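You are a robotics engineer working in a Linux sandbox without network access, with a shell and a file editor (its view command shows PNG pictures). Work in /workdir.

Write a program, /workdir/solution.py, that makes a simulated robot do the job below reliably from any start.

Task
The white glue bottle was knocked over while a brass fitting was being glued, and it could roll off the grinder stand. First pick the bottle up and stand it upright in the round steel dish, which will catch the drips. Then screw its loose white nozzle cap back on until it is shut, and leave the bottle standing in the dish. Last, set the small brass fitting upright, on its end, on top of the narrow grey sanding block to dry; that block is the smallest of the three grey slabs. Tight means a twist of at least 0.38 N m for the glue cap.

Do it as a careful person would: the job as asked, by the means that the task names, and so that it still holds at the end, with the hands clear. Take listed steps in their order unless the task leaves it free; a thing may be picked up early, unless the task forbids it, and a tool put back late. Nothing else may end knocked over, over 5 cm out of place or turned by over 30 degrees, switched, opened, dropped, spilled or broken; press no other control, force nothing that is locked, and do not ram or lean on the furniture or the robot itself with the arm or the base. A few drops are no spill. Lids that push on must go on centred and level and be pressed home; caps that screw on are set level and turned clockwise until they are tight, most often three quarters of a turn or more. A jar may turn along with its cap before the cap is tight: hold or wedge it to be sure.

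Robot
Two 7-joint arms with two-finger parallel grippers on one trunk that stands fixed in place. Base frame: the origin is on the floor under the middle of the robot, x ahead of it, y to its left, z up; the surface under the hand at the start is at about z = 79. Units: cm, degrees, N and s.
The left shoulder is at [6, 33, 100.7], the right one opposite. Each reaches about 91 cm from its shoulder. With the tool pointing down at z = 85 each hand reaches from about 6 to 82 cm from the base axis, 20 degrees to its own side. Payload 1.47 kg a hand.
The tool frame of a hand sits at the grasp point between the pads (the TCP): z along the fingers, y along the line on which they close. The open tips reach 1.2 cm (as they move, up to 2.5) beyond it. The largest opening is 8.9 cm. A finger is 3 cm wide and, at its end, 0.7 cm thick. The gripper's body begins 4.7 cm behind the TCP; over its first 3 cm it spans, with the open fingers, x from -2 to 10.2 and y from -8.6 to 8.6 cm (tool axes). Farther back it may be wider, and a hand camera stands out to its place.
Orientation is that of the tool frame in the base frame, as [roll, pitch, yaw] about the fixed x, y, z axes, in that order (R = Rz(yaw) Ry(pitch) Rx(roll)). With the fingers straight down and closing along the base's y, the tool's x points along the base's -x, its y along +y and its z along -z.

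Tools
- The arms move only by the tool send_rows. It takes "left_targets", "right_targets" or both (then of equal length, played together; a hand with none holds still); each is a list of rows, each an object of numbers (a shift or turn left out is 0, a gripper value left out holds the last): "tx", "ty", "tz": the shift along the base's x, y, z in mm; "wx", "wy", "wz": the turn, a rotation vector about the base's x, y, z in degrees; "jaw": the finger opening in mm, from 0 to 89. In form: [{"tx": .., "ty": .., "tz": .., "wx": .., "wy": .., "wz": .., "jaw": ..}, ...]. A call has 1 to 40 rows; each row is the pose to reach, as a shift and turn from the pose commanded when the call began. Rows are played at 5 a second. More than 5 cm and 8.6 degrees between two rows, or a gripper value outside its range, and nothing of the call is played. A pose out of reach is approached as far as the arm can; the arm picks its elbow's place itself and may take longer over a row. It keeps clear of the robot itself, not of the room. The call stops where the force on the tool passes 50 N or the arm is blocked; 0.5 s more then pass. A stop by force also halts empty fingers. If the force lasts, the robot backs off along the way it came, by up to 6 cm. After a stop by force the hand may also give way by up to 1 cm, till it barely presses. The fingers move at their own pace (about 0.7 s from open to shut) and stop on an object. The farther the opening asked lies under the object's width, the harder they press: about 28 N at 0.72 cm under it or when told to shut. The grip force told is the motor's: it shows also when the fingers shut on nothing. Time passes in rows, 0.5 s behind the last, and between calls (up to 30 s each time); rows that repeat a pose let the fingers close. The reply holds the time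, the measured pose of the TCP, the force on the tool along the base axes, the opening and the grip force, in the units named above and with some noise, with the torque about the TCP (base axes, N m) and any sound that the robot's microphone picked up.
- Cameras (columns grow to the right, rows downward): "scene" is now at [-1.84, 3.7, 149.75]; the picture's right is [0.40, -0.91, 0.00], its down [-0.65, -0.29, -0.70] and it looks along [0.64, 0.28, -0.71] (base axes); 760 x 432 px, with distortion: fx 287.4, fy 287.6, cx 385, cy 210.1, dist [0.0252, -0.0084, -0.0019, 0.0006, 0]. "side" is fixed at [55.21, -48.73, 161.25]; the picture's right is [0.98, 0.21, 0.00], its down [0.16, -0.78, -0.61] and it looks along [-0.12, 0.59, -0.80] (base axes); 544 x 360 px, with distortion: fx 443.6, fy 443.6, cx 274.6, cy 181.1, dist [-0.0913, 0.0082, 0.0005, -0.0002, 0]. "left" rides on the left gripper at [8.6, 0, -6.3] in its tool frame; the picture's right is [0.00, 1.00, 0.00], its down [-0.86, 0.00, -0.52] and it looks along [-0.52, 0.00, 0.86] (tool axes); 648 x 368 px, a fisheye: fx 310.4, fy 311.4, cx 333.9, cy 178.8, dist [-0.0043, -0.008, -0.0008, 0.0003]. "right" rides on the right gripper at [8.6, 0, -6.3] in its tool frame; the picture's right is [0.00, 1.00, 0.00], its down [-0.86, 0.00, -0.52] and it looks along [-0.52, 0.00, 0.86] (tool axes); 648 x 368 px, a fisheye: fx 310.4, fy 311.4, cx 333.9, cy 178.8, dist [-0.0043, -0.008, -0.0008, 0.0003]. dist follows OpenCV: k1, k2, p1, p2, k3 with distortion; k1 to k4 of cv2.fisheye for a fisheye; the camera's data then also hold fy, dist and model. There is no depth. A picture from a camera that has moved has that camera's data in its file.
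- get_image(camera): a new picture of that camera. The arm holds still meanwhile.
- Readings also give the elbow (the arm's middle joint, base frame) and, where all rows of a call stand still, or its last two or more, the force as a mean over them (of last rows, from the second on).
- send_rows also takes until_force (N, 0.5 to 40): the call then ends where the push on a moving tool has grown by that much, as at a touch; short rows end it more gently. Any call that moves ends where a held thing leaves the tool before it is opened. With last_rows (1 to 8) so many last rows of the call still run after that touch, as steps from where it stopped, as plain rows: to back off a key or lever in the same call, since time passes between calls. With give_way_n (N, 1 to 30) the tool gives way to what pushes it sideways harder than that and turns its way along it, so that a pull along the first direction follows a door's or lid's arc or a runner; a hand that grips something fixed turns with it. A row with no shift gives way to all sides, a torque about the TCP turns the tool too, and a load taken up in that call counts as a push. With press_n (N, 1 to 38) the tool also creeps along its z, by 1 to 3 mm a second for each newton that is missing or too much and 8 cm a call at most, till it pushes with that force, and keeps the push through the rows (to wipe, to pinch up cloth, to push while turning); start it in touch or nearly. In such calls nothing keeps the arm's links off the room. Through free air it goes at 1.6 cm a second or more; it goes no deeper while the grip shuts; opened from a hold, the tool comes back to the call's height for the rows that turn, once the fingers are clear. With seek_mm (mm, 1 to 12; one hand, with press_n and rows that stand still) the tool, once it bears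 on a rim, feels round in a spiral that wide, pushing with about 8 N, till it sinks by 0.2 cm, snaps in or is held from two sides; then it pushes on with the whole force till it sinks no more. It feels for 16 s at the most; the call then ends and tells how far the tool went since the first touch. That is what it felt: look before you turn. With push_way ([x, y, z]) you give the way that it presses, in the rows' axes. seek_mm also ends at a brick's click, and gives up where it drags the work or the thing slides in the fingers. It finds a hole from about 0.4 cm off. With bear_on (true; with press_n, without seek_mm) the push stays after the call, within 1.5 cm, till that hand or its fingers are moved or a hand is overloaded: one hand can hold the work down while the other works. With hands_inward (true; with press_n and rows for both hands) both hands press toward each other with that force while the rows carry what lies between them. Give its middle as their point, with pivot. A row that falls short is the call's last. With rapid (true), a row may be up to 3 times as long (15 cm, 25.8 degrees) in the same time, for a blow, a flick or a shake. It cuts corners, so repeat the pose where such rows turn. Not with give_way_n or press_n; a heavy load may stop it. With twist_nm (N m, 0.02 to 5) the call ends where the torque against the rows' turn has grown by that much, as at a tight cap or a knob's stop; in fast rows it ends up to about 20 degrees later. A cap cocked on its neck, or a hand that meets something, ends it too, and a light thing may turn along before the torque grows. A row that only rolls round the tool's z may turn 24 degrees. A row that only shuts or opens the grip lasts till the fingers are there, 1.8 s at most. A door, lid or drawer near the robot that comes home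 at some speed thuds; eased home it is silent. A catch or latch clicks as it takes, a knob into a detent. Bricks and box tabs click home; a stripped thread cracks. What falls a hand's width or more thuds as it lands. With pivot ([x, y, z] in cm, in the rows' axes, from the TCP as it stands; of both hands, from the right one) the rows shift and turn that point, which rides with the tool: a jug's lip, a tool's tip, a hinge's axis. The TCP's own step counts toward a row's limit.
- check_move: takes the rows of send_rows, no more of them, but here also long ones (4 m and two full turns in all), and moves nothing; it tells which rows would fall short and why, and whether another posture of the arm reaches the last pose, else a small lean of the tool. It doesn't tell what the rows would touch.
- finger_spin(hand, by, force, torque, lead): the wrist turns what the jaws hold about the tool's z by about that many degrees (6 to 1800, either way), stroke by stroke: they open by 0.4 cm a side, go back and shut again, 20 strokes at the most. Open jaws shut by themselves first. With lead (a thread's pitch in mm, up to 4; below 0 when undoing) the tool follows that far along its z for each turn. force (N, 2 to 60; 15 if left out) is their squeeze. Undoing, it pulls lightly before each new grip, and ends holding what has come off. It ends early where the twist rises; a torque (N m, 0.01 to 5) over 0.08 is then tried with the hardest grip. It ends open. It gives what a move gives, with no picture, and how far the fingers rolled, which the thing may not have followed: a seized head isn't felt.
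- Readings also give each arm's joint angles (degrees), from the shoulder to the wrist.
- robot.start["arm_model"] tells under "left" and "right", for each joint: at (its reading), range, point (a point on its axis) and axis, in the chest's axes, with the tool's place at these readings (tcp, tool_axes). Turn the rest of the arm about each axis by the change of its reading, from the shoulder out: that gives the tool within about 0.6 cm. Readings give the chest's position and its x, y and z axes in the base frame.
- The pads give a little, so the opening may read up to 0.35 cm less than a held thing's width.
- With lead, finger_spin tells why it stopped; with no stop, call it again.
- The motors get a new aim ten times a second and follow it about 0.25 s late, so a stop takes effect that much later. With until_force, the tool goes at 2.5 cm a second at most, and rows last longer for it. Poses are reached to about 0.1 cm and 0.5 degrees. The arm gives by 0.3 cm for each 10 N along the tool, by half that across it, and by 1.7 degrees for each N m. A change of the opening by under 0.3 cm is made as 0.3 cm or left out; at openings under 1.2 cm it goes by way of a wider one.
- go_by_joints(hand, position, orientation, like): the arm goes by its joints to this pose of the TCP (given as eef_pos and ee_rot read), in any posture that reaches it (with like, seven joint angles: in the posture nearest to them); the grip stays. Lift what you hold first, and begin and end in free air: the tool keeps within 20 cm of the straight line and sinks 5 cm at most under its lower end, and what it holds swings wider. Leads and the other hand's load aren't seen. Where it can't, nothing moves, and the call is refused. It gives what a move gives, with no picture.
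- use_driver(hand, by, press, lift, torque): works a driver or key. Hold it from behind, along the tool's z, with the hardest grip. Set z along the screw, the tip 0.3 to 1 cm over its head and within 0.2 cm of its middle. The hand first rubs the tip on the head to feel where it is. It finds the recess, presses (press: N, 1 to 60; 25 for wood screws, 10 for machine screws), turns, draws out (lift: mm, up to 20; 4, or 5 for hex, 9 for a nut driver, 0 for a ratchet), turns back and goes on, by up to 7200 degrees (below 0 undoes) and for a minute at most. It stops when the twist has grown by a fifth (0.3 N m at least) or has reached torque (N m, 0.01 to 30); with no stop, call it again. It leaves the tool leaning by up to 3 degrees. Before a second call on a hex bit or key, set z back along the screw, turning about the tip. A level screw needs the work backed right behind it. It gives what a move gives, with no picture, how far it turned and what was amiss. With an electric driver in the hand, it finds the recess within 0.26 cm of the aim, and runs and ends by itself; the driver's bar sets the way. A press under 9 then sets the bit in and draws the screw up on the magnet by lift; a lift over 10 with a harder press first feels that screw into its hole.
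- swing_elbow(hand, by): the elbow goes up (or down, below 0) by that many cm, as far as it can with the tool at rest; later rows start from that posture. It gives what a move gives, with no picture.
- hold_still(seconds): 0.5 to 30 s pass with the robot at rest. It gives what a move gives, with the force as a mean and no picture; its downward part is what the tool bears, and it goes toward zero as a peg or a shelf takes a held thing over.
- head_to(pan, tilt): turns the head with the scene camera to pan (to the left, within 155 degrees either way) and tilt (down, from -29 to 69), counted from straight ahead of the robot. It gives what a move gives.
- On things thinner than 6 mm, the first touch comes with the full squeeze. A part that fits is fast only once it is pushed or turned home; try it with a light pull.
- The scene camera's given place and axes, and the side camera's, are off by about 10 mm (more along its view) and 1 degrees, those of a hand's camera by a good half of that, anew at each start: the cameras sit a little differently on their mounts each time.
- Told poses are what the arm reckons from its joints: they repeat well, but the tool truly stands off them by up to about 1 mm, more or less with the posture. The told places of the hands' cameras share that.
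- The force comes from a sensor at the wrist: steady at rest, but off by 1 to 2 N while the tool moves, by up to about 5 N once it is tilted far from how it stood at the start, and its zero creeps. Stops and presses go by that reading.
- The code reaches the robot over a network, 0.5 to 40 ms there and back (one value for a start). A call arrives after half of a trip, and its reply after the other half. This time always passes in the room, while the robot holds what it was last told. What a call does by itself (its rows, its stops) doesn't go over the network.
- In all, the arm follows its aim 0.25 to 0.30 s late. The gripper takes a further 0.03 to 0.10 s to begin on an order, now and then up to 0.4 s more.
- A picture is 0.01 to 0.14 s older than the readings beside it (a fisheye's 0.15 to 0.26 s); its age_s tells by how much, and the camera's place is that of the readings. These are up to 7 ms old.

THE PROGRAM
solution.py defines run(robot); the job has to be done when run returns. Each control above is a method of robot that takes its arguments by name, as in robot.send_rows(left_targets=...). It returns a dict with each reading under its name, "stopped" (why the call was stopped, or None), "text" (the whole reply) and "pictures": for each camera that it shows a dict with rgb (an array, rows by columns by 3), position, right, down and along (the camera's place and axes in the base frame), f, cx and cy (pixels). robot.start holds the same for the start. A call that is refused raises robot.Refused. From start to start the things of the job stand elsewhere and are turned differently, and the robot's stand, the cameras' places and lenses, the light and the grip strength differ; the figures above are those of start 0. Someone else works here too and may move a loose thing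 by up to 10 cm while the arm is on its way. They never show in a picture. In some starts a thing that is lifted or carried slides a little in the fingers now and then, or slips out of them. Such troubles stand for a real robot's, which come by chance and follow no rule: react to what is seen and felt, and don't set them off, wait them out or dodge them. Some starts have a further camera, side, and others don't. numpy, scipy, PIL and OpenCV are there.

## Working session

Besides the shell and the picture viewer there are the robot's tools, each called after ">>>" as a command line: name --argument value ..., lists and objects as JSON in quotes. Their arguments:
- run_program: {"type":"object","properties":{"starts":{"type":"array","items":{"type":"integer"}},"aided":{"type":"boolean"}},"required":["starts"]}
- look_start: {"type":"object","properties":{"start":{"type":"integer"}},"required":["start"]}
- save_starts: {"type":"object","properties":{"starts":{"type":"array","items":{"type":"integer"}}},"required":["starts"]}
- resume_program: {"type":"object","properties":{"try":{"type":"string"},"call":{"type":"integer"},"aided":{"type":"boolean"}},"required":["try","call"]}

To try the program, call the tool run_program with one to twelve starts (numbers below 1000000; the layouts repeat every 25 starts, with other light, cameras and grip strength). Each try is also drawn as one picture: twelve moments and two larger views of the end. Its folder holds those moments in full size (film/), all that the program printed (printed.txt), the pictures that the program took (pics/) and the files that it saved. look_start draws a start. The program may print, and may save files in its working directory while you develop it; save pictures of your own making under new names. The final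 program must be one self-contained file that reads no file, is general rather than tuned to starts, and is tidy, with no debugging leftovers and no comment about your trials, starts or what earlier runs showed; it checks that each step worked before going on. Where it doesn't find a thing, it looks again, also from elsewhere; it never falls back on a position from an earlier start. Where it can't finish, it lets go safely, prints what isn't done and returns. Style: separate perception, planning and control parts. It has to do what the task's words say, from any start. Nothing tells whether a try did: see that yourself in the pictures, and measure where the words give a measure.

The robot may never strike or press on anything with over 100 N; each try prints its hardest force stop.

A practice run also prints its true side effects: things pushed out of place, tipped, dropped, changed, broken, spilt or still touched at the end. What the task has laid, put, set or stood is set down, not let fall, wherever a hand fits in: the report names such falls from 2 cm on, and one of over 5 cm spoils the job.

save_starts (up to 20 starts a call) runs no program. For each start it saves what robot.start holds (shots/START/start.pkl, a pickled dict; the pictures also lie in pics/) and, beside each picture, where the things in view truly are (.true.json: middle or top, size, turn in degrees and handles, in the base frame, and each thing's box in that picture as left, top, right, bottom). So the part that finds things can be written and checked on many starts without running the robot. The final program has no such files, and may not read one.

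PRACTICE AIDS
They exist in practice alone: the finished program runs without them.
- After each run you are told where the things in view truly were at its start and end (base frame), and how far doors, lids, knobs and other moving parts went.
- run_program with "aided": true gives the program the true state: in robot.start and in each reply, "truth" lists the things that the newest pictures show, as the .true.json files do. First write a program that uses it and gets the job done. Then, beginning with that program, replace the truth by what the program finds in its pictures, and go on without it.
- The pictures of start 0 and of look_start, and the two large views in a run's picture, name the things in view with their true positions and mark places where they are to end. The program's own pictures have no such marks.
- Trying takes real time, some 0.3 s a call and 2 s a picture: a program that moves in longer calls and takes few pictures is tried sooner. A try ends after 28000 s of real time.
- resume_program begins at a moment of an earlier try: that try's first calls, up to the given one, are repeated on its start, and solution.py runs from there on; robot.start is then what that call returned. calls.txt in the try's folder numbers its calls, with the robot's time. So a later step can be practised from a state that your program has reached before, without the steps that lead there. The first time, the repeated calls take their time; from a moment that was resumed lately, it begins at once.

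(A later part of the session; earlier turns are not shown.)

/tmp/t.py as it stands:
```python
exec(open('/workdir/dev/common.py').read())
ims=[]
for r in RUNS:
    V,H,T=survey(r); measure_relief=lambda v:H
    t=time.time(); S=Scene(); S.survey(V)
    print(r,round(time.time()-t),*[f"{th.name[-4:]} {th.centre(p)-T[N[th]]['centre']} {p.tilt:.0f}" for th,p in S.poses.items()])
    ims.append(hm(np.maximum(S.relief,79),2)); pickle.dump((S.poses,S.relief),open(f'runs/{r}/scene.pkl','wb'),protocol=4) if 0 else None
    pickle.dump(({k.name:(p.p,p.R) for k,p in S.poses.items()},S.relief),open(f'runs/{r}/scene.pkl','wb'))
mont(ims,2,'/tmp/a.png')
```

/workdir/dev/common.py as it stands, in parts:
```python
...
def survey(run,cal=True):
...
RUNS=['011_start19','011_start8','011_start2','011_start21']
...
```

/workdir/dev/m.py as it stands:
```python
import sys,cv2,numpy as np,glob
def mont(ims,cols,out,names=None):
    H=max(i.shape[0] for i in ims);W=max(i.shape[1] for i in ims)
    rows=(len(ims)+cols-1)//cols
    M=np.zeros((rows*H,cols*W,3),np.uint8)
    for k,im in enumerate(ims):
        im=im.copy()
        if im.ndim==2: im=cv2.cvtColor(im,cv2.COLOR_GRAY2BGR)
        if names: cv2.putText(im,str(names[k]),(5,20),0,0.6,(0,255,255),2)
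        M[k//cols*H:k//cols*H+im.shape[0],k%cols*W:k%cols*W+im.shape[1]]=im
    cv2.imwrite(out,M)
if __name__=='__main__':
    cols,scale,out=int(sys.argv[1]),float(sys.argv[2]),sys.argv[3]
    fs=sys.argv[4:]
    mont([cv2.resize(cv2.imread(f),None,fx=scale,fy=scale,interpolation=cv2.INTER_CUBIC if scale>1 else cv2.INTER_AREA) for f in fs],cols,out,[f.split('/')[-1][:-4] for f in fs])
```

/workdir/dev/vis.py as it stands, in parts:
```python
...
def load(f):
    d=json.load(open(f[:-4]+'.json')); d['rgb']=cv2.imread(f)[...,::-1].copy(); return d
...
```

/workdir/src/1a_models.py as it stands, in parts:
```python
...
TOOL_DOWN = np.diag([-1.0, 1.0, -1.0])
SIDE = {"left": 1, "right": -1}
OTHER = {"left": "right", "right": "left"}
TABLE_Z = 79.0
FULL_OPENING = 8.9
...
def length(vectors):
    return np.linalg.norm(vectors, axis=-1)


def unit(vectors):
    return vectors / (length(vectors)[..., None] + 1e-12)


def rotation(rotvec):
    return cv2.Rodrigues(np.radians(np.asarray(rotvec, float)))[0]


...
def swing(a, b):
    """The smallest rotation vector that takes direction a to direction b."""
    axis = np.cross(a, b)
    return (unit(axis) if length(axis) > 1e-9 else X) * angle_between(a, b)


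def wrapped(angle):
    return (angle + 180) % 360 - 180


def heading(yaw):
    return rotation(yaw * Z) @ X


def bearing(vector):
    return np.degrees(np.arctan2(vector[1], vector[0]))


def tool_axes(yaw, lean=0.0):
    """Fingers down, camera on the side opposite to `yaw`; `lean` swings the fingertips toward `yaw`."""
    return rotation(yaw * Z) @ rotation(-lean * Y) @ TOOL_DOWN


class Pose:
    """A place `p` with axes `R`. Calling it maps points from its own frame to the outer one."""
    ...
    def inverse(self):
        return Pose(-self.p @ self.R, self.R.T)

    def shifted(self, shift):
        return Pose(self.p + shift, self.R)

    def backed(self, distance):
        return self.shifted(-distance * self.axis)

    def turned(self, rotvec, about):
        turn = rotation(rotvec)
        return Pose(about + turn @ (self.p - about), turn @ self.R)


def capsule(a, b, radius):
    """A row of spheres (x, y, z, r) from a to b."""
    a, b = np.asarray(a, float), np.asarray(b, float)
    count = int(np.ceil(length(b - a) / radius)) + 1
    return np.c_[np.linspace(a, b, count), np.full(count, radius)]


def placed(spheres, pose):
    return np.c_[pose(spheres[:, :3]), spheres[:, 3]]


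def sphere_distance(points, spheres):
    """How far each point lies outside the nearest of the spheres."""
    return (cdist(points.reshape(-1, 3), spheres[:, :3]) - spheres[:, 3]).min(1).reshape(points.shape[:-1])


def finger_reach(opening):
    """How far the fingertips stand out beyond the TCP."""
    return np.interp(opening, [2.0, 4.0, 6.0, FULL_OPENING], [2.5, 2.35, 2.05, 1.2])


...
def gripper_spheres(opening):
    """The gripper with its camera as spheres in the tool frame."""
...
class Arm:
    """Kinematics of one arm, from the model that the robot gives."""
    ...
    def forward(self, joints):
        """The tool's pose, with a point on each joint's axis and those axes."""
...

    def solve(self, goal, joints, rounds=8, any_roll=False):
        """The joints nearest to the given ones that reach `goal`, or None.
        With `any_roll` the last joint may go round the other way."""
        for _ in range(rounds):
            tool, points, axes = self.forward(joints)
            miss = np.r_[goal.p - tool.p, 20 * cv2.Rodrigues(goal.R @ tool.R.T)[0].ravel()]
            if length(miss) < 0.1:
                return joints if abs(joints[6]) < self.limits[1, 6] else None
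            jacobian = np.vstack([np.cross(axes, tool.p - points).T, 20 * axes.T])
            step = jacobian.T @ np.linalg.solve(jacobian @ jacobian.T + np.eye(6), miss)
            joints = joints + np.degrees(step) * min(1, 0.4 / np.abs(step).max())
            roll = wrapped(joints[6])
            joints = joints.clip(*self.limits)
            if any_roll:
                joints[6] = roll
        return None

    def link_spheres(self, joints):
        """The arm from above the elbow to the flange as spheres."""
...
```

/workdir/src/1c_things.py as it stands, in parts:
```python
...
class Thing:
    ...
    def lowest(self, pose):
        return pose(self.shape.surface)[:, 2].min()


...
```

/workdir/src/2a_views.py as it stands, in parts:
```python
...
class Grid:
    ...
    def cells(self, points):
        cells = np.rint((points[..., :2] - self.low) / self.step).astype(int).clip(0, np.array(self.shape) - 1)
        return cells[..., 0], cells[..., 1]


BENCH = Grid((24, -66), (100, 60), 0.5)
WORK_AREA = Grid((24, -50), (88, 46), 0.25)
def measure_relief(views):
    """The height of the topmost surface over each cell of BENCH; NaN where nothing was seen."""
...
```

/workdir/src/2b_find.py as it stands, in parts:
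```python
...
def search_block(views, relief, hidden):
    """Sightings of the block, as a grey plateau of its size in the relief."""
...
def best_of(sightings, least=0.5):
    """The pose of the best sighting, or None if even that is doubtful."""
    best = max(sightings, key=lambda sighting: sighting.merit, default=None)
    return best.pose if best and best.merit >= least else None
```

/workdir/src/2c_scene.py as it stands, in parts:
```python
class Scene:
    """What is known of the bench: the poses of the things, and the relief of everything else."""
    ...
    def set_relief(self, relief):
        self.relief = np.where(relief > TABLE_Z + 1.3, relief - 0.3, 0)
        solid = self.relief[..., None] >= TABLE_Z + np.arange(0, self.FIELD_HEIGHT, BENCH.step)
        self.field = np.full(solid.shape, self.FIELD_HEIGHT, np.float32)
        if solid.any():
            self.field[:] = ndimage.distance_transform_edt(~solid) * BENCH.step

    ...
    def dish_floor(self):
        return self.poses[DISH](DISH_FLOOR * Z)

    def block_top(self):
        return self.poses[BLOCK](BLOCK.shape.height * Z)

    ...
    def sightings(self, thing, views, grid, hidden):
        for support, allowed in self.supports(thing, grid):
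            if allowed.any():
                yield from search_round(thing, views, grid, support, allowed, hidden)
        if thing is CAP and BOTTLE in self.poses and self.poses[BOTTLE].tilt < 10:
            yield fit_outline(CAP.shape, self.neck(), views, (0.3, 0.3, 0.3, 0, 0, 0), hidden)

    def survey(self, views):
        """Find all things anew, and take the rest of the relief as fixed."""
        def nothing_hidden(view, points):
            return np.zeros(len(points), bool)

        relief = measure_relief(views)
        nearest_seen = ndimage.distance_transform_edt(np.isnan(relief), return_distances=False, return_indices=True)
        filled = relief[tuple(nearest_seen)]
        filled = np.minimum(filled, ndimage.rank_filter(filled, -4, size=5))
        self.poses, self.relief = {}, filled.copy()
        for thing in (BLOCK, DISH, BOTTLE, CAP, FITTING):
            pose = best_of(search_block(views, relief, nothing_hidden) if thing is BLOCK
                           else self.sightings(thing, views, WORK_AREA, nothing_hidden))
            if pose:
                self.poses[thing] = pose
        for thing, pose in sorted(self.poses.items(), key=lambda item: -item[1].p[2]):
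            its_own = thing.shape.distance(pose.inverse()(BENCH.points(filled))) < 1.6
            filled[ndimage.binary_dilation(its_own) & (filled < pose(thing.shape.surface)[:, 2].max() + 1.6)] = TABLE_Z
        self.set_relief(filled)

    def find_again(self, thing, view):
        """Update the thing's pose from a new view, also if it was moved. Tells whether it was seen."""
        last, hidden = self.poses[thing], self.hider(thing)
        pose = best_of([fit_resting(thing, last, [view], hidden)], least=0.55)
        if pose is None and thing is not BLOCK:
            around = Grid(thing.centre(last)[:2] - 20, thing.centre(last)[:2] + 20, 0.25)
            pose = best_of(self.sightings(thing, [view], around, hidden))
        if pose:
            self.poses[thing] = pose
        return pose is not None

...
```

View /tmp/a.png

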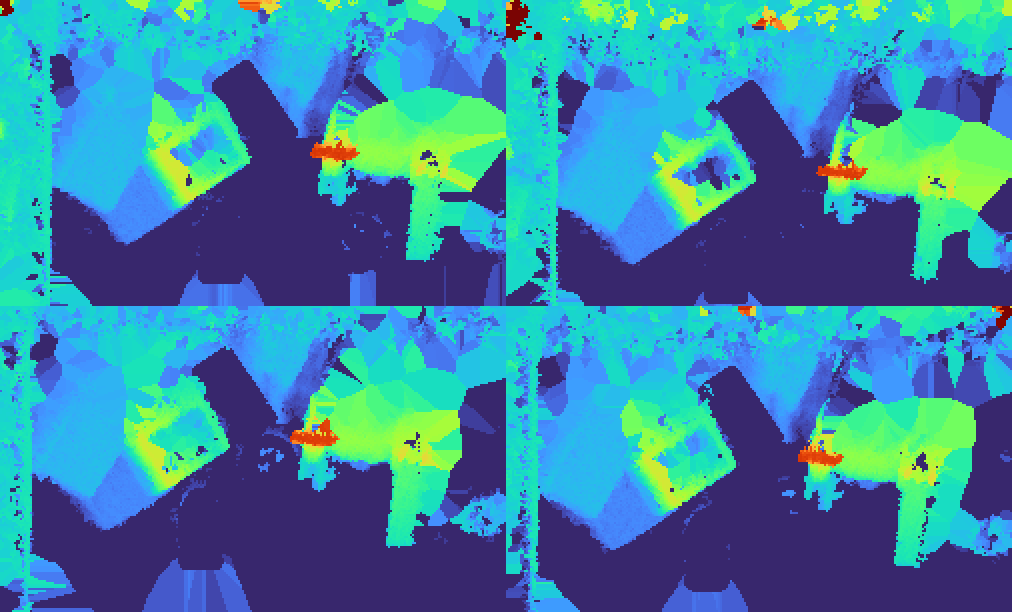

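```bash
cd /workdir && python3 - <<'EOF'
s=open('/workdir/src/2c_scene.py').read()
a=s.index("        relief = measure_relief(views)"); b=s.index("    def find_again")
s=s[:a]+'''        relief = measure_relief(views)
        self.poses, self.relief = {}, tidied(relief)
        for thing in (BLOCK, DISH, BOTTLE, CAP, FITTING):
            pose = best_of(search_block(views, relief, nothing_hidden) if thing is BLOCK
                           else self.sightings(thing, views, WORK_AREA, nothing_hidden))
            if pose:
                self.poses[thing] = pose
        for thing, pose in self.poses.items():
            surface, footprint = pose(thing.shape.surface), np.zeros(BENCH.shape, np.uint8)
            cv2.fillConvexPoly(footprint, cv2.convexHull(np.int32(BENCH.cells(surface))[::-1].T.copy()), 1)
            near = ndimage.distance_transform_edt(footprint == 0) * BENCH.step < 1.6
            relief[near & ~(relief > surface[:, 2].max() + 1.6)] = TABLE_Z
        self.set_relief(tidied(relief))

'''+s[b:]
open('/workdir/src/2c_scene.py','w').write(s)
s=open('/workdir/src/2a_views.py').read()
s+='''def tidied(relief):
    """The relief with unseen cells filled from their neighbours, and without stray specks."""
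    nearest_seen = ndimage.distance_transform_edt(np.isnan(relief), return_distances=False, return_indices=True)
    relief = relief[tuple(nearest_seen)]
    relief = np.minimum(relief, ndimage.rank_filter(relief, -4, size=5))
    return np.where(relief < TABLE_Z + 6, ndimage.grey_opening(relief, 4), relief)


'''
open('/workdir/src/2a_views.py','w').write(s)
EOF
cat > src/3_planning.py <<'EOF'
# ======================================================================================
# Planning: where to grip, where to look from, and by which way to get there
# ======================================================================================

HOVER = 9.0            # the hand looks at a thing from this far before it goes in
STROKE = 75            # one turn of the wrist on the cap
REST_JOINTS = np.array([0.0, -58, -5, 134, -5, 105, -125])
WORK_JOINTS = np.array([20.0, -20, 0, 110, 0, 85, 0])
CAMERA = np.array([8.6, 0.0, -6.3])
GAZE = unit(np.array([-0.62, 0.0, 0.78]))   # a line of sight that passes clear of the fingers


def rest_pose(hand):
    return Pose([22, 38 * SIDE[hand], 112], tool_axes(60 * SIDE[hand]))


def survey_poses(hand):
    """Two rows of neighbouring views for the relief, then two turned ones for the calibration."""
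    views = ((35, 26, 112, 20, -5), (36, 18, 112, 10, -5), (37, 10, 112, 0, -5), (37, 2, 111, 0, -5),
             (44, -1, 115, 0, 28), (44, 6, 116, 0, 28), (44, 13, 116, 5, 28), (44, 20, 116, 10, 28),
             (40, 10, 110, 80, -5), (40, 6, 110, 170, -30))
    return [Pose([x, y * SIDE[hand], z], tool_axes(yaw * SIDE[hand], lean)) for x, y, z, yaw, lean in views]


def open_for(thing):
    return min(FULL_OPENING, thing.width + 2.4)


@dataclass(frozen=True)
class Grip:
    """A thing in the hand, with its pose in the tool frame."""
    thing: Thing
    pose: Pose

    def tool_for(self, thing_pose):
        return thing_pose @ self.pose.inverse()


@dataclass(frozen=True)
class Stance:
    """An arm at one moment, real or planned."""
    hand: str
    tool: Pose
    opening: float
    grip: Grip = None
    joints: np.ndarray = None

    def hand_spheres(self):
        """The gripper and what it holds, in the tool frame."""
        spheres = gripper_spheres(round(self.opening, 1))
        if self.grip:
            surface = self.grip.pose(self.grip.thing.shape.surface)
            spheres = np.vstack([spheres, np.c_[surface, np.zeros(len(surface))]])
        return spheres


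def coordinates(tool):
    """A tool pose as its place, its swing away from pointing down, and its spin about the vertical."""
    tilt = swing(-Z, tool.axis)
    return np.r_[tool.p, tilt[:2], bearing((rotation(-tilt) @ tool.R @ TOOL_DOWN)[:, 0])]


def spread_out(corners, step=2.5, turn=6.5):
    """Tool poses in small steps along a polyline of coordinates, without its first point."""
    poses = []
    for a, b in zip(corners, corners[1:]):
        count = int(max(length((b - a)[:3]) / step, (length((b - a)[3:5]) + abs((b - a)[5])) / turn)) + 1
        poses += [Pose(c[:3], rotation([c[3], c[4], 0]) @ rotation(c[5] * Z) @ TOOL_DOWN)
                  for c in np.linspace(a, b, count + 1)[1:]]
    return poses


def straight(start, end, step=2.5, turn=6.5):
    a, b = coordinates(start), coordinates(end)
    b[5] = a[5] + wrapped(b[5] - a[5])
    return spread_out([a, b], step, turn)


def grasp_pose(thing, pose, height, yaw, lean):
    """The tool pose that pinches the thing `height` up its axis, with the fingertips clear of its support."""
    axes, pinch = tool_axes(yaw, lean), pose(height * Z)
    sine, cosine = np.abs(heading(lean)[1::-1])
    overlap = (pinch[2] - thing.lowest(pose) - 0.4 - 1.5 * sine) / cosine
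    return Pose(pinch, axes).backed(max(0.7, finger_reach(thing.width) - overlap))


def grasp_choices(thing, pose):
    """Tool poses that grip the thing so that it can be stood upright, each with a cost for its awkwardness."""
    heights, leans, best_lean = {BOTTLE: ((10.0, 11.0, 9.0), (62, 55, 69, -62), 62),
                                 CAP: ((1.0,), (0,), 0),
                                 FITTING: ((1.6,), (0, 15, -15, 25, -25, 35, -35), 0)}[thing]
    for height, lean in itertools.product(heights, leans):
        cost = 0.3 * abs(height - heights[0]) + min(abs(lean - best_lean), 60) / 30
        if pose.tilt < 45:
            for yaw in range(0, 360, 15):
                yield grasp_pose(thing, pose, height, yaw, lean), cost
        else:
            for yaw, tipped in ((0, lean - pose.tilt), (180, lean + pose.tilt)):
                if abs(tipped) < 50:
                    yield grasp_pose(thing, pose, height, bearing(pose.axis) + yaw, tipped), cost


def worry(clearance):
    """The cost of coming this near to something."""
    return 8 * np.exp(-clearance / 0.8) if clearance > -0.4 else np.inf


class Planner:
    def __init__(self, arms, scene):
        self.arms, self.scene = arms, scene
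        self.dice = np.random.default_rng(0)

    def spheres(self, stance):
        """The whole arm in the base frame."""
        return np.vstack([placed(stance.hand_spheres(), stance.tool), self.arms[stance.hand].link_spheres(stance.joints)])

    def clearance(self, spheres, ignore=(), other_arm=None):
        """The smallest gap between the spheres and anything else. The table is known well, and may be nearer."""
        centres = spheres[:, :3]
        distance = np.minimum(self.scene.distance(centres, ignore), centres[:, 2] - TABLE_Z + 2.5)
        if other_arm is not None:
            distance = np.minimum(distance, sphere_distance(centres, other_arm))
        if (centres[:, 2] - spheres[:, 3]).min() < TABLE_Z - 0.5:
            return -np.inf
        return (distance - spheres[:, 3]).min()

    def hand_clearance(self, stance, tools, ignore=(), other_arm=None):
        """The clearance of the gripper and its load over several tool poses."""
        spheres = stance.hand_spheres()
        ignore = (*ignore, stance.grip and stance.grip.thing)
        return self.clearance(np.vstack([placed(spheres, tool) for tool in tools]), ignore, other_arm)

    def trace(self, stance, tools, other_arm=None):
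        """Follow tool poses as the arm would: the stance at the end and the links' clearance; None if out of reach."""
        arm, joints, links = self.arms[stance.hand], stance.joints, []
        for tool in tools:
            joints = arm.solve(tool, joints)
            if joints is None:
                return None, -np.inf
            links.append(arm.link_spheres(joints))
        return replace(stance, tool=tools[-1], joints=joints), self.clearance(np.vstack(links), (), other_arm)

    def detours(self, a, b):
        """Polylines from coordinates a to b: the direct one, arcs over and round, and some at random."""
        yield [a, b]
        for rise, back, aside in itertools.product((0, 4, 9, 16), (0, 8, 16), (0, -10, 10)):
            level = max(a[2], b[2]) + rise
            above_a, above_b = np.r_[a[:2], level, a[3:]], np.r_[b[:2], level, b[3:]]
            middle = (above_a + above_b) / 2 + [-back, aside, 0, 0, 0, 0]
            yield [a, middle, b]
            yield [a, above_a, middle, above_b, b]
        for _ in range(60):
            vias = a + np.array([[0.15], [0.5], [0.85]]) * (b - a)
            yield [a, *(vias + [-4, 0, 6, 0, 0, 0] + self.dice.normal(size=(3, 6)) * [6, 7, 5, 10, 10, 25]), b]

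    def route(self, stance, goal, other_arm, margin=2.5):
        """Tool poses that lead to `goal` clear of everything, or None."""
        arm = self.arms[stance.hand]
        a, b = coordinates(stance.tool), coordinates(goal)
        at_ends = min(self.hand_clearance(stance, [tool], (), other_arm) for tool in (stance.tool, goal))
        wanted = min(margin, at_ends - 0.1)
        roll_sense = -np.sign(arm.forward(stance.joints)[2][6] @ stance.tool.axis)
        ways = []
        for turns in (-360, 0, 360):
            b[5] = a[5] + wrapped(b[5] - a[5]) + turns
            if abs(b[5] - a[5]) < 350 and abs(stance.joints[6] + roll_sense * (b[5] - a[5])) < 270:
                ways += [spread_out(corners) for corners in self.detours(a, b.copy())]
        best, best_clearance = None, min(0.8, wanted - 0.3)
        for tools in sorted(ways, key=len):
            clearance = self.hand_clearance(stance, tools, (), other_arm)
            if clearance > best_clearance:
                clearance = min(clearance, self.trace(stance, tools, other_arm)[1] + 1)
            if clearance >= wanted:
                return tools
            if clearance > best_clearance:
                best, best_clearance = tools, clearance
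        return best

    def assess(self, stance, tools, ignore=(), other_arm=None):
        """The cost of passing through these tool poses, and the stance at the first; (inf, None) if it can't be done."""
        cost = worry(self.hand_clearance(stance, tools, ignore, other_arm))
        joints = None if cost == np.inf else self.arms[stance.hand].solve(tools[0], WORK_JOINTS, 25, any_roll=True)
        if joints is None:
            return np.inf, None
        stance = replace(stance, tool=tools[0], joints=joints)
        last, link_clearance = self.trace(stance, tools, other_arm)
        if last is None:
            return np.inf, None
        for each in (joints, last.joints):
            cost += max(0, abs(each[6]) - 155) / 15 + max(0, 55 - each[3]) / 15 + max(0, 20 - abs(each[5])) / 10
        return cost + worry(link_clearance), stance

    def grasps(self, hand, thing, other_arm=None):
        """The ways for this hand to grip the thing where it is, as (cost, stance at the grip)."""
        pose, found = self.scene.poses[thing], []
        for tool, awkwardness in grasp_choices(thing, pose):
            stance = Stance(hand, tool, open_for(thing))
            cost, stance = self.assess(stance, [tool.backed(d) for d in (0, 3, 6, HOVER)], (thing, BLOCK), other_arm)
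            if stance:
                found.append((cost + awkwardness, stance))
        return sorted(found, key=lambda item: item[0])

    def placings(self, hand, grip, spots, support, other_arm=None):
        """The ways to stand the held thing on one of the spots and to draw back, as (cost, stance at the spot)."""
        found = []
        for (spot, awkwardness), spin in itertools.product(spots, range(0, 360, 12)):
            tool = grip.tool_for(Pose(spot, rotation(spin * Z)))
            holding = Stance(hand, tool, grip.thing.width, grip)
            above = [tool.shifted(rise * Z) for rise in (0.5, 2.5, 5)]
            cost, stance = self.assess(holding, above, (support,), other_arm)
            if stance:
                empty = Stance(hand, tool, min(FULL_OPENING, grip.thing.width + 1.0))
                away = [tool.backed(d) for d in (0, 3, 6, HOVER)]
                cost += worry(self.hand_clearance(empty, away, (grip.thing, BLOCK), other_arm))
                found.append((cost + awkwardness, replace(stance, tool=tool)))
        return sorted((item for item in found if item[0] < np.inf), key=lambda item: item[0])

    def carries(self, thing, spots, support):
        """Stances in which to grip the thing so that it can then be stood on one of the spots, the best first."""
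        found = []
        for hand in SIDE:
            known = {}
            for cost, stance in self.grasps(hand, thing):
                grip = Grip(thing, stance.tool.inverse() @ self.scene.poses[thing])
                kind = tuple(np.round(np.r_[grip.pose.p, grip.pose.axis], 1))
                if kind not in known:
                    known[kind] = self.placings(hand, grip, spots, support)
                found += [(cost + later + length(stance.joints - end.joints) / 150, stance) for later, end in known[kind][:8]]
        ranked = {id(stance): stance for _, stance in sorted(found, key=lambda item: item[0])}
        return list(ranked.values())

    def screwings(self):
        """Pairs of stances, the best first: one hand on the cap at the start of a stroke, the other on the bottle."""
        neck, found = self.scene.neck(), []
        for turner in SIDE:
            holds = [item for item in self.grasps(OTHER[turner], BOTTLE) if item[1].tool.R[2, 0] < 0][:30]
            for yaw in range(0, 360, 15):
                first = grasp_pose(CAP, neck, 1.0, yaw, 0)
                sweep = [first.shifted(6 * Z), *(first.turned(-turn * Z, first.p) for turn in np.linspace(0, STROKE, 5))]
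                cost, turning = self.assess(Stance(turner, first, CAP.width + 1.0), sweep, (BOTTLE, CAP))
                if turning:
                    swept = np.vstack([self.spheres(turning), *(placed(turning.hand_spheres(), tool) for tool in sweep)])
                    sight = capsule(neck(Z), sweep[0](CAMERA), 1.2)
                    for hold_cost, holding in holds:
                        holder = self.spheres(holding)
                        gaps = [(sphere_distance(each[:, :3], holder) - each[:, 3]).min() for each in (swept, sight)]
                        found.append((cost + hold_cost + worry(gaps[0]) + worry(gaps[1] + 1), replace(turning, tool=first), holding))
        return [item[1:] for item in sorted(found, key=lambda item: item[0]) if item[0] < np.inf]

    def lookouts(self, stance, point, ignore, other_arm, used=()):
        """Tool poses from which this hand's camera has a free view of the point, unlike the `used` ones; best first."""
        found = []
        for yaw, lean, distance in itertools.product(range(0, 360, 30), (-20, 0, 20), (24, 31)):
            axes = tool_axes(yaw, lean)
            tool = Pose(point - axes @ (CAMERA + distance * GAZE), axes)
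            cost, there = self.assess(stance, [tool], (), other_arm)
            if there:
                sight = np.linspace([*point + 2 * Z, 3.0], [*tool(CAMERA), 0.5], 12)[2:]
                cost += worry(self.clearance(self.spheres(there), (), other_arm) / 3)
                cost += max(0, 1 - self.clearance(sight, ignore, other_arm))
                cost += sum(max(0, 5 - length(tool(CAMERA) - old(CAMERA)) / 4) for old in used)
                found.append((cost + length(there.joints - stance.joints) / 200 + distance / 20, tool))
        return [tool for cost, tool in sorted(found, key=lambda item: item[0]) if cost < np.inf]


EOF
python3 /tmp/t.py; cat > /tmp/t3.py <<'EOF'
exec(open('/workdir/dev/common.py').read())
def desc(st):
    c=coordinates(st.tool); return f"{st.hand[0]} p{st.tool.p.round(1)} yaw{c[5]:.0f} lean{np.hypot(c[3],c[4])*-np.sign(st.tool.R[2,0]):.0f} q{st.joints.round().astype(int)}"
for r in RUNS:
    st=pickle.load(open(f'runs/{r}/survey.pkl','rb'))[0][2]; arms={h:Arm(st,h) for h in SIDE}
    P,H=pickle.load(open(f'runs/{r}/scene.pkl','rb')); S=Scene(); S.set_relief(H+0.3); S.poses={t:Pose(*P[t.name]) for t in N}
    pl=Planner(arms,S); print(r)
    for th,spots,sup in ((BOTTLE,[(S.dish_floor(),0)],DISH),(FITTING,[(S.block_top(),0)],BLOCK)):
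        t=time.time(); C=pl.carries(th,spots,sup); g=Grip(th,C[0].tool.inverse()@S.poses[th]); E=pl.placings(C[0].hand,g,spots,sup)
        print(f' {time.time()-t:.0f}s',len(C),desc(C[0]),f'-> {E[0][0]:.1f}',desc(E[0][1]))
        if th is BOTTLE:
            S.poses[BOTTLE]=Pose(S.dish_floor()); cap=S.poses.pop(CAP); t=time.time(); W=pl.screwings(); print(f' {time.time()-t:.0f}s',len(W),*[desc(w) for w in W[0]]); S.poses[CAP]=S.neck()
EOF
python3 /tmp/t3.py
```

```text
011_start19 19 lock [-0.32 -0.08 -0.2 ] 0 dish [0.01 0.09 0.05] 0 ttle [ 0.14 -0.06  0.05] 90  cap [0.02 0.02 0.  ] 0 ting [ 0.02 -0.07  0.01] 0
011_start8 27 lock [-0.35  0.08 -0.17] 0 dish [-0.01  0.13 -0.01] 0 ttle [0.13 0.01 0.06] 90  cap [-0.01  0.07  0.  ] 0 ting [ 0.1  -0.01 -0.  ] 0
011_start2 22 lock [-0.52 -0.13 -0.19] 0 dish [ 0.04 -0.03 -0.01] 0 ttle [ 0.2  -0.07  0.05] 90  cap [ 0.04 -0.03 -0.  ] 0 ting [ 0.02 -0.12  0.  ] 0
011_start21 22 lock [-0.25 -0.12 -0.35] 0 dish [ 0.09 -0.    0.01] 0 ttle [ 0.1  -0.07 -0.  ] 90  cap [ 0.08 -0.09 -0.01] 0 ting [-0.01 -0.1  -0.01] 0
011_start19
 1s 4 r p[40.4  5.  83.3] yaw-0 lean-21 q[  44   29   -2  100   16   68 -146] -> 0.7 r p[ 39.  -28.2  89.7] yaw-36 lean69 q[ 29 -22  16 169 -84  62 -35]
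 4s 386 r p[ 39.5 -28.6  99.8] yaw120 lean-0 q[  3 -28   4 128   2  80  66] l p[ 39.5 -28.   90.8] yaw-90 lean62 q[ 36  32  25 102 101  21  50]
 5s 113 l p[49.7 -0.2 82.3] yaw75 lean35 q[ 40  40  12  87 -36  80 -39] -> 2.0 l p[71.7 -4.  89.1] yaw27 lean35 q[ 32  54  10  57 -46  61 -96]
011_start8
 1s 4 r p[35.4  5.1 83.3] yaw-0 lean-21 q[  49   23   -4  109   18   64 -145] -> 2.0 r p[ 44.3 -14.9  89.6] yaw-48 lean69 q[ 37  13  19 133 -69  84 -34]
 3s 811 r p[ 44.8 -15.4  99.8] yaw-15 lean-0 q[  40  -11  -14  113   -3   77 -138] l p[ 44.5 -14.8  90.6] yaw-60 lean69 q[ 37  16  12 124 161  29  10]
 3s 102 l p[44.4  0.6 82.3] yaw30 lean25 q[ 39  17   9 124 -43  42 -70] -> 0.9 l p[67.1 -3.7 89.1] yaw30 lean25 q[ 32  46  10  66 -34  62 -97]
011_start2
 0s 4 r p[45.5 10.  83.3] yaw-0 lean-21 q[  40   43    3   77   13   77 -142] -> 5.8 r p[59.7 -6.5 89.6] yaw-24 lean69 q[ 34  24  10 117 -96  63 -44]
 2s 228 r p[60.3 -6.7 99.8] yaw-90 lean-0 q[ 26  27   0  65   0  87 -64] l p[59.7 -6.7 90.6] yaw0 lean69 q[  35   28   13  109 -111   50  -46]
 4s 51 l p[54.3  6.3 82.3] yaw150 lean-25 q[ 25  18   3 132  -2   5   0] -> 1.2 l p[77.1  2.  89.1] yaw138 lean-25 q[ 20  51   3  61   9  44 -26]
011_start21
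 0s 4 r p[40.3 10.  83.3] yaw-0 lean-21 q[  44   35    1   90   15   71 -141] -> 7.3 r p[ 49.3 -11.5  89.7] yaw-36 lean69 q[ 36  14  17 131 -81  75 -37]
 4s 757 r p[ 49.8 -11.9  99.8] yaw-15 lean-0 q[  35    1   -9  101    0   78 -139] l p[ 49.5 -11.3  90.7] yaw-60 lean69 q[ 32  17  10 122 148  30  19]
 5s 107 l p[49.4  5.4 82.3] yaw45 lean25 q[ 35  20   6 119 -39  46 -66] -> 1.3 l p[72.3  1.1 88.9] yaw33 lean25 q[  28   53    7   56  -32   64 -103]
```

```bash
cd /workdir && python3 - <<'EOF'
s=open('/workdir/src/1a_models.py').read()
s=s.replace('''    def solve(self, goal, joints, rounds=8, any_roll=False):
        """The joints nearest to the given ones that reach `goal`, or None.
        With `any_roll` the last joint may go round the other way."""''','''    def rolled(self, joints, goal):
        """The joints with the last one set so that the tool is spun about its own axis like `goal`."""
        tool, _, axes = self.forward(joints)
        aligned = rotation(swing(tool.axis, goal.axis)) @ tool.R
        roll = bearing(aligned.T @ goal.R[:, 0]) * np.sign(axes[6] @ tool.axis)
        return np.r_[joints[:6], wrapped(joints[6] + roll)]

    def solve(self, goal, joints, rounds=8, any_roll=False):
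        """The joints nearest to the given ones that reach `goal`, or None.
        With `any_roll` the last joint may go round the other way."""''')
open('/workdir/src/1a_models.py','w').write(s)
s=open('/workdir/src/3_planning.py').read()
s=s.replace("""        joints = None if cost == np.inf else self.arms[stance.hand].solve(tools[0], WORK_JOINTS, 25, any_roll=True)
""","""        arm = self.arms[stance.hand]
        joints = None if cost == np.inf else arm.solve(tools[0], arm.rolled(WORK_JOINTS, tools[0]), 25, any_roll=True)
""").replace("np.array([20.0, -20, 0, 110, 0, 85, 0])","np.array([25.0, -15, 3, 108, 0, 88, 0])")
open('/workdir/src/3_planning.py','w').write(s)
EOF
cat >> dev/common.py <<'EOF'
def desc(st):
    c=coordinates(st.tool); return f"{st.hand[0]} p{st.tool.p.round(1)} yaw{c[5]:.0f} lean{np.hypot(c[3],c[4])*-np.sign(st.tool.R[2,0]):.0f} q{st.joints.round().astype(int)}"
def planner(r):
    st=pickle.load(open(f'runs/{r}/survey.pkl','rb'))[0][2]; arms={h:Arm(st,h) for h in SIDE}
    P,H=pickle.load(open(f'runs/{r}/scene.pkl','rb')); S=Scene(); S.set_relief(H+0.3); S.poses={t:Pose(*P[t.name]) for t in N}
    return Planner(arms,S),S
EOF
cat > /tmp/t4.py <<'EOF'
exec(open('/workdir/dev/common.py').read())
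pl,S=planner(RUNS[3])
for tool,aw in grasp_choices(BOTTLE,S.poses[BOTTLE]):
    st=Stance('left',tool,8.9); c=coordinates(tool)
    o=[round(pl.hand_clearance(st,[tool.backed(d)],(BOTTLE,BLOCK)),1) for d in (0,3,6,9)]
    for h in SIDE:
        arm=pl.arms[h]; q=arm.solve(tool,arm.rolled(WORK_JOINTS,tool),25,True)
        o.append(None if q is None else (int(q[6]),round(pl.clearance(arm.link_spheres(q)),1)))
    sp=placed(st.hand_spheres(),tool); k=(S.distance(sp[:,:3],(BOTTLE,))-sp[:,3]).argmin()
    print(c[[0,4,5]].round(),*o,st.hand_spheres()[k],sp[k,:3])
EOF
python3 /tmp/t4.py | sed 's/np.float64//g'
```

```text
[41. 28. -0.] 0.3 -0.8 -1.3 -0.2 (-159, (0.8)) (-139, (0.8)) [ -4.5   1.3 -10.5   2.9] [50.33 11.32 90.37]
[41. 35. -0.] -0.4 -1.6 -2.4 -2.9 (-161, (-0.9)) (-140, (-0.8)) [ -4.5   1.3 -10.5   2.9] [51.21 11.32 89.19]
[41. 21. -0.] 1.2 0.4 -0.2 1.0 (-157, (2.8)) (-136, (2.8)) [ -4.5   1.3 -10.5   2.9] [49.31 11.32 91.44]
[ 41.  28. 180.] -1.3 -2.3 -6.7 -2.7 (20, (0.8)) (40, (0.8)) [ 9.  -0.8 -7.2  2.7] [52.75 10.82 85.35]
[42. 28. -0.] -0.5 -1.4 -1.8 -1.1 (-160, (0.2)) (-139, (0.2)) [ -4.5   1.3 -10.5   2.9] [51.33 11.32 90.37]
[42. 35. -0.] -1.1 -2.4 -3.0 -4.5 (-161, (-1.2)) (-140, (-1.2)) [ -4.5   1.3 -10.5   2.9] [52.21 11.32 89.19]
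[42. 21. -0.] 0.3 -0.3 -0.8 0.9 (-158, (2.1)) (-137, (2.0)) [ -4.5   1.3 -10.5   2.9] [50.31 11.32 91.44]
[ 42.  28. 180.] -2.0 -8.2 -6.3 -1.8 (19, (0.2)) (40, (0.2)) [ 9.  -0.8 -7.2  2.7] [53.75 10.82 85.35]
[40. 28. -0.] 1.1 -0.1 -0.7 -0.4 (-159, (1.5)) (-138, (1.5)) [ -4.5   1.3 -10.5   2.9] [49.33 11.32 90.37]
[40. 35. -0.] 0.4 -0.9 -1.8 -1.2 (-161, (-0.3)) (-140, (-0.3)) [ -4.5   1.3 -10.5   2.9] [50.21 11.32 89.19]
[40. 21. -0.] 2.0 1.2 0.6 1.3 (-157, (3.5)) (-136, (3.5)) [ -4.5   1.3 -10.5   2.9] [48.31 11.32 91.44]
[ 40.  28. 180.] -0.4 -1.4 -4.7 -3.7 (20, (1.5)) (41, (1.5)) [ 9.  -0.8 -7.2  2.7] [51.75 10.82 85.35]
```

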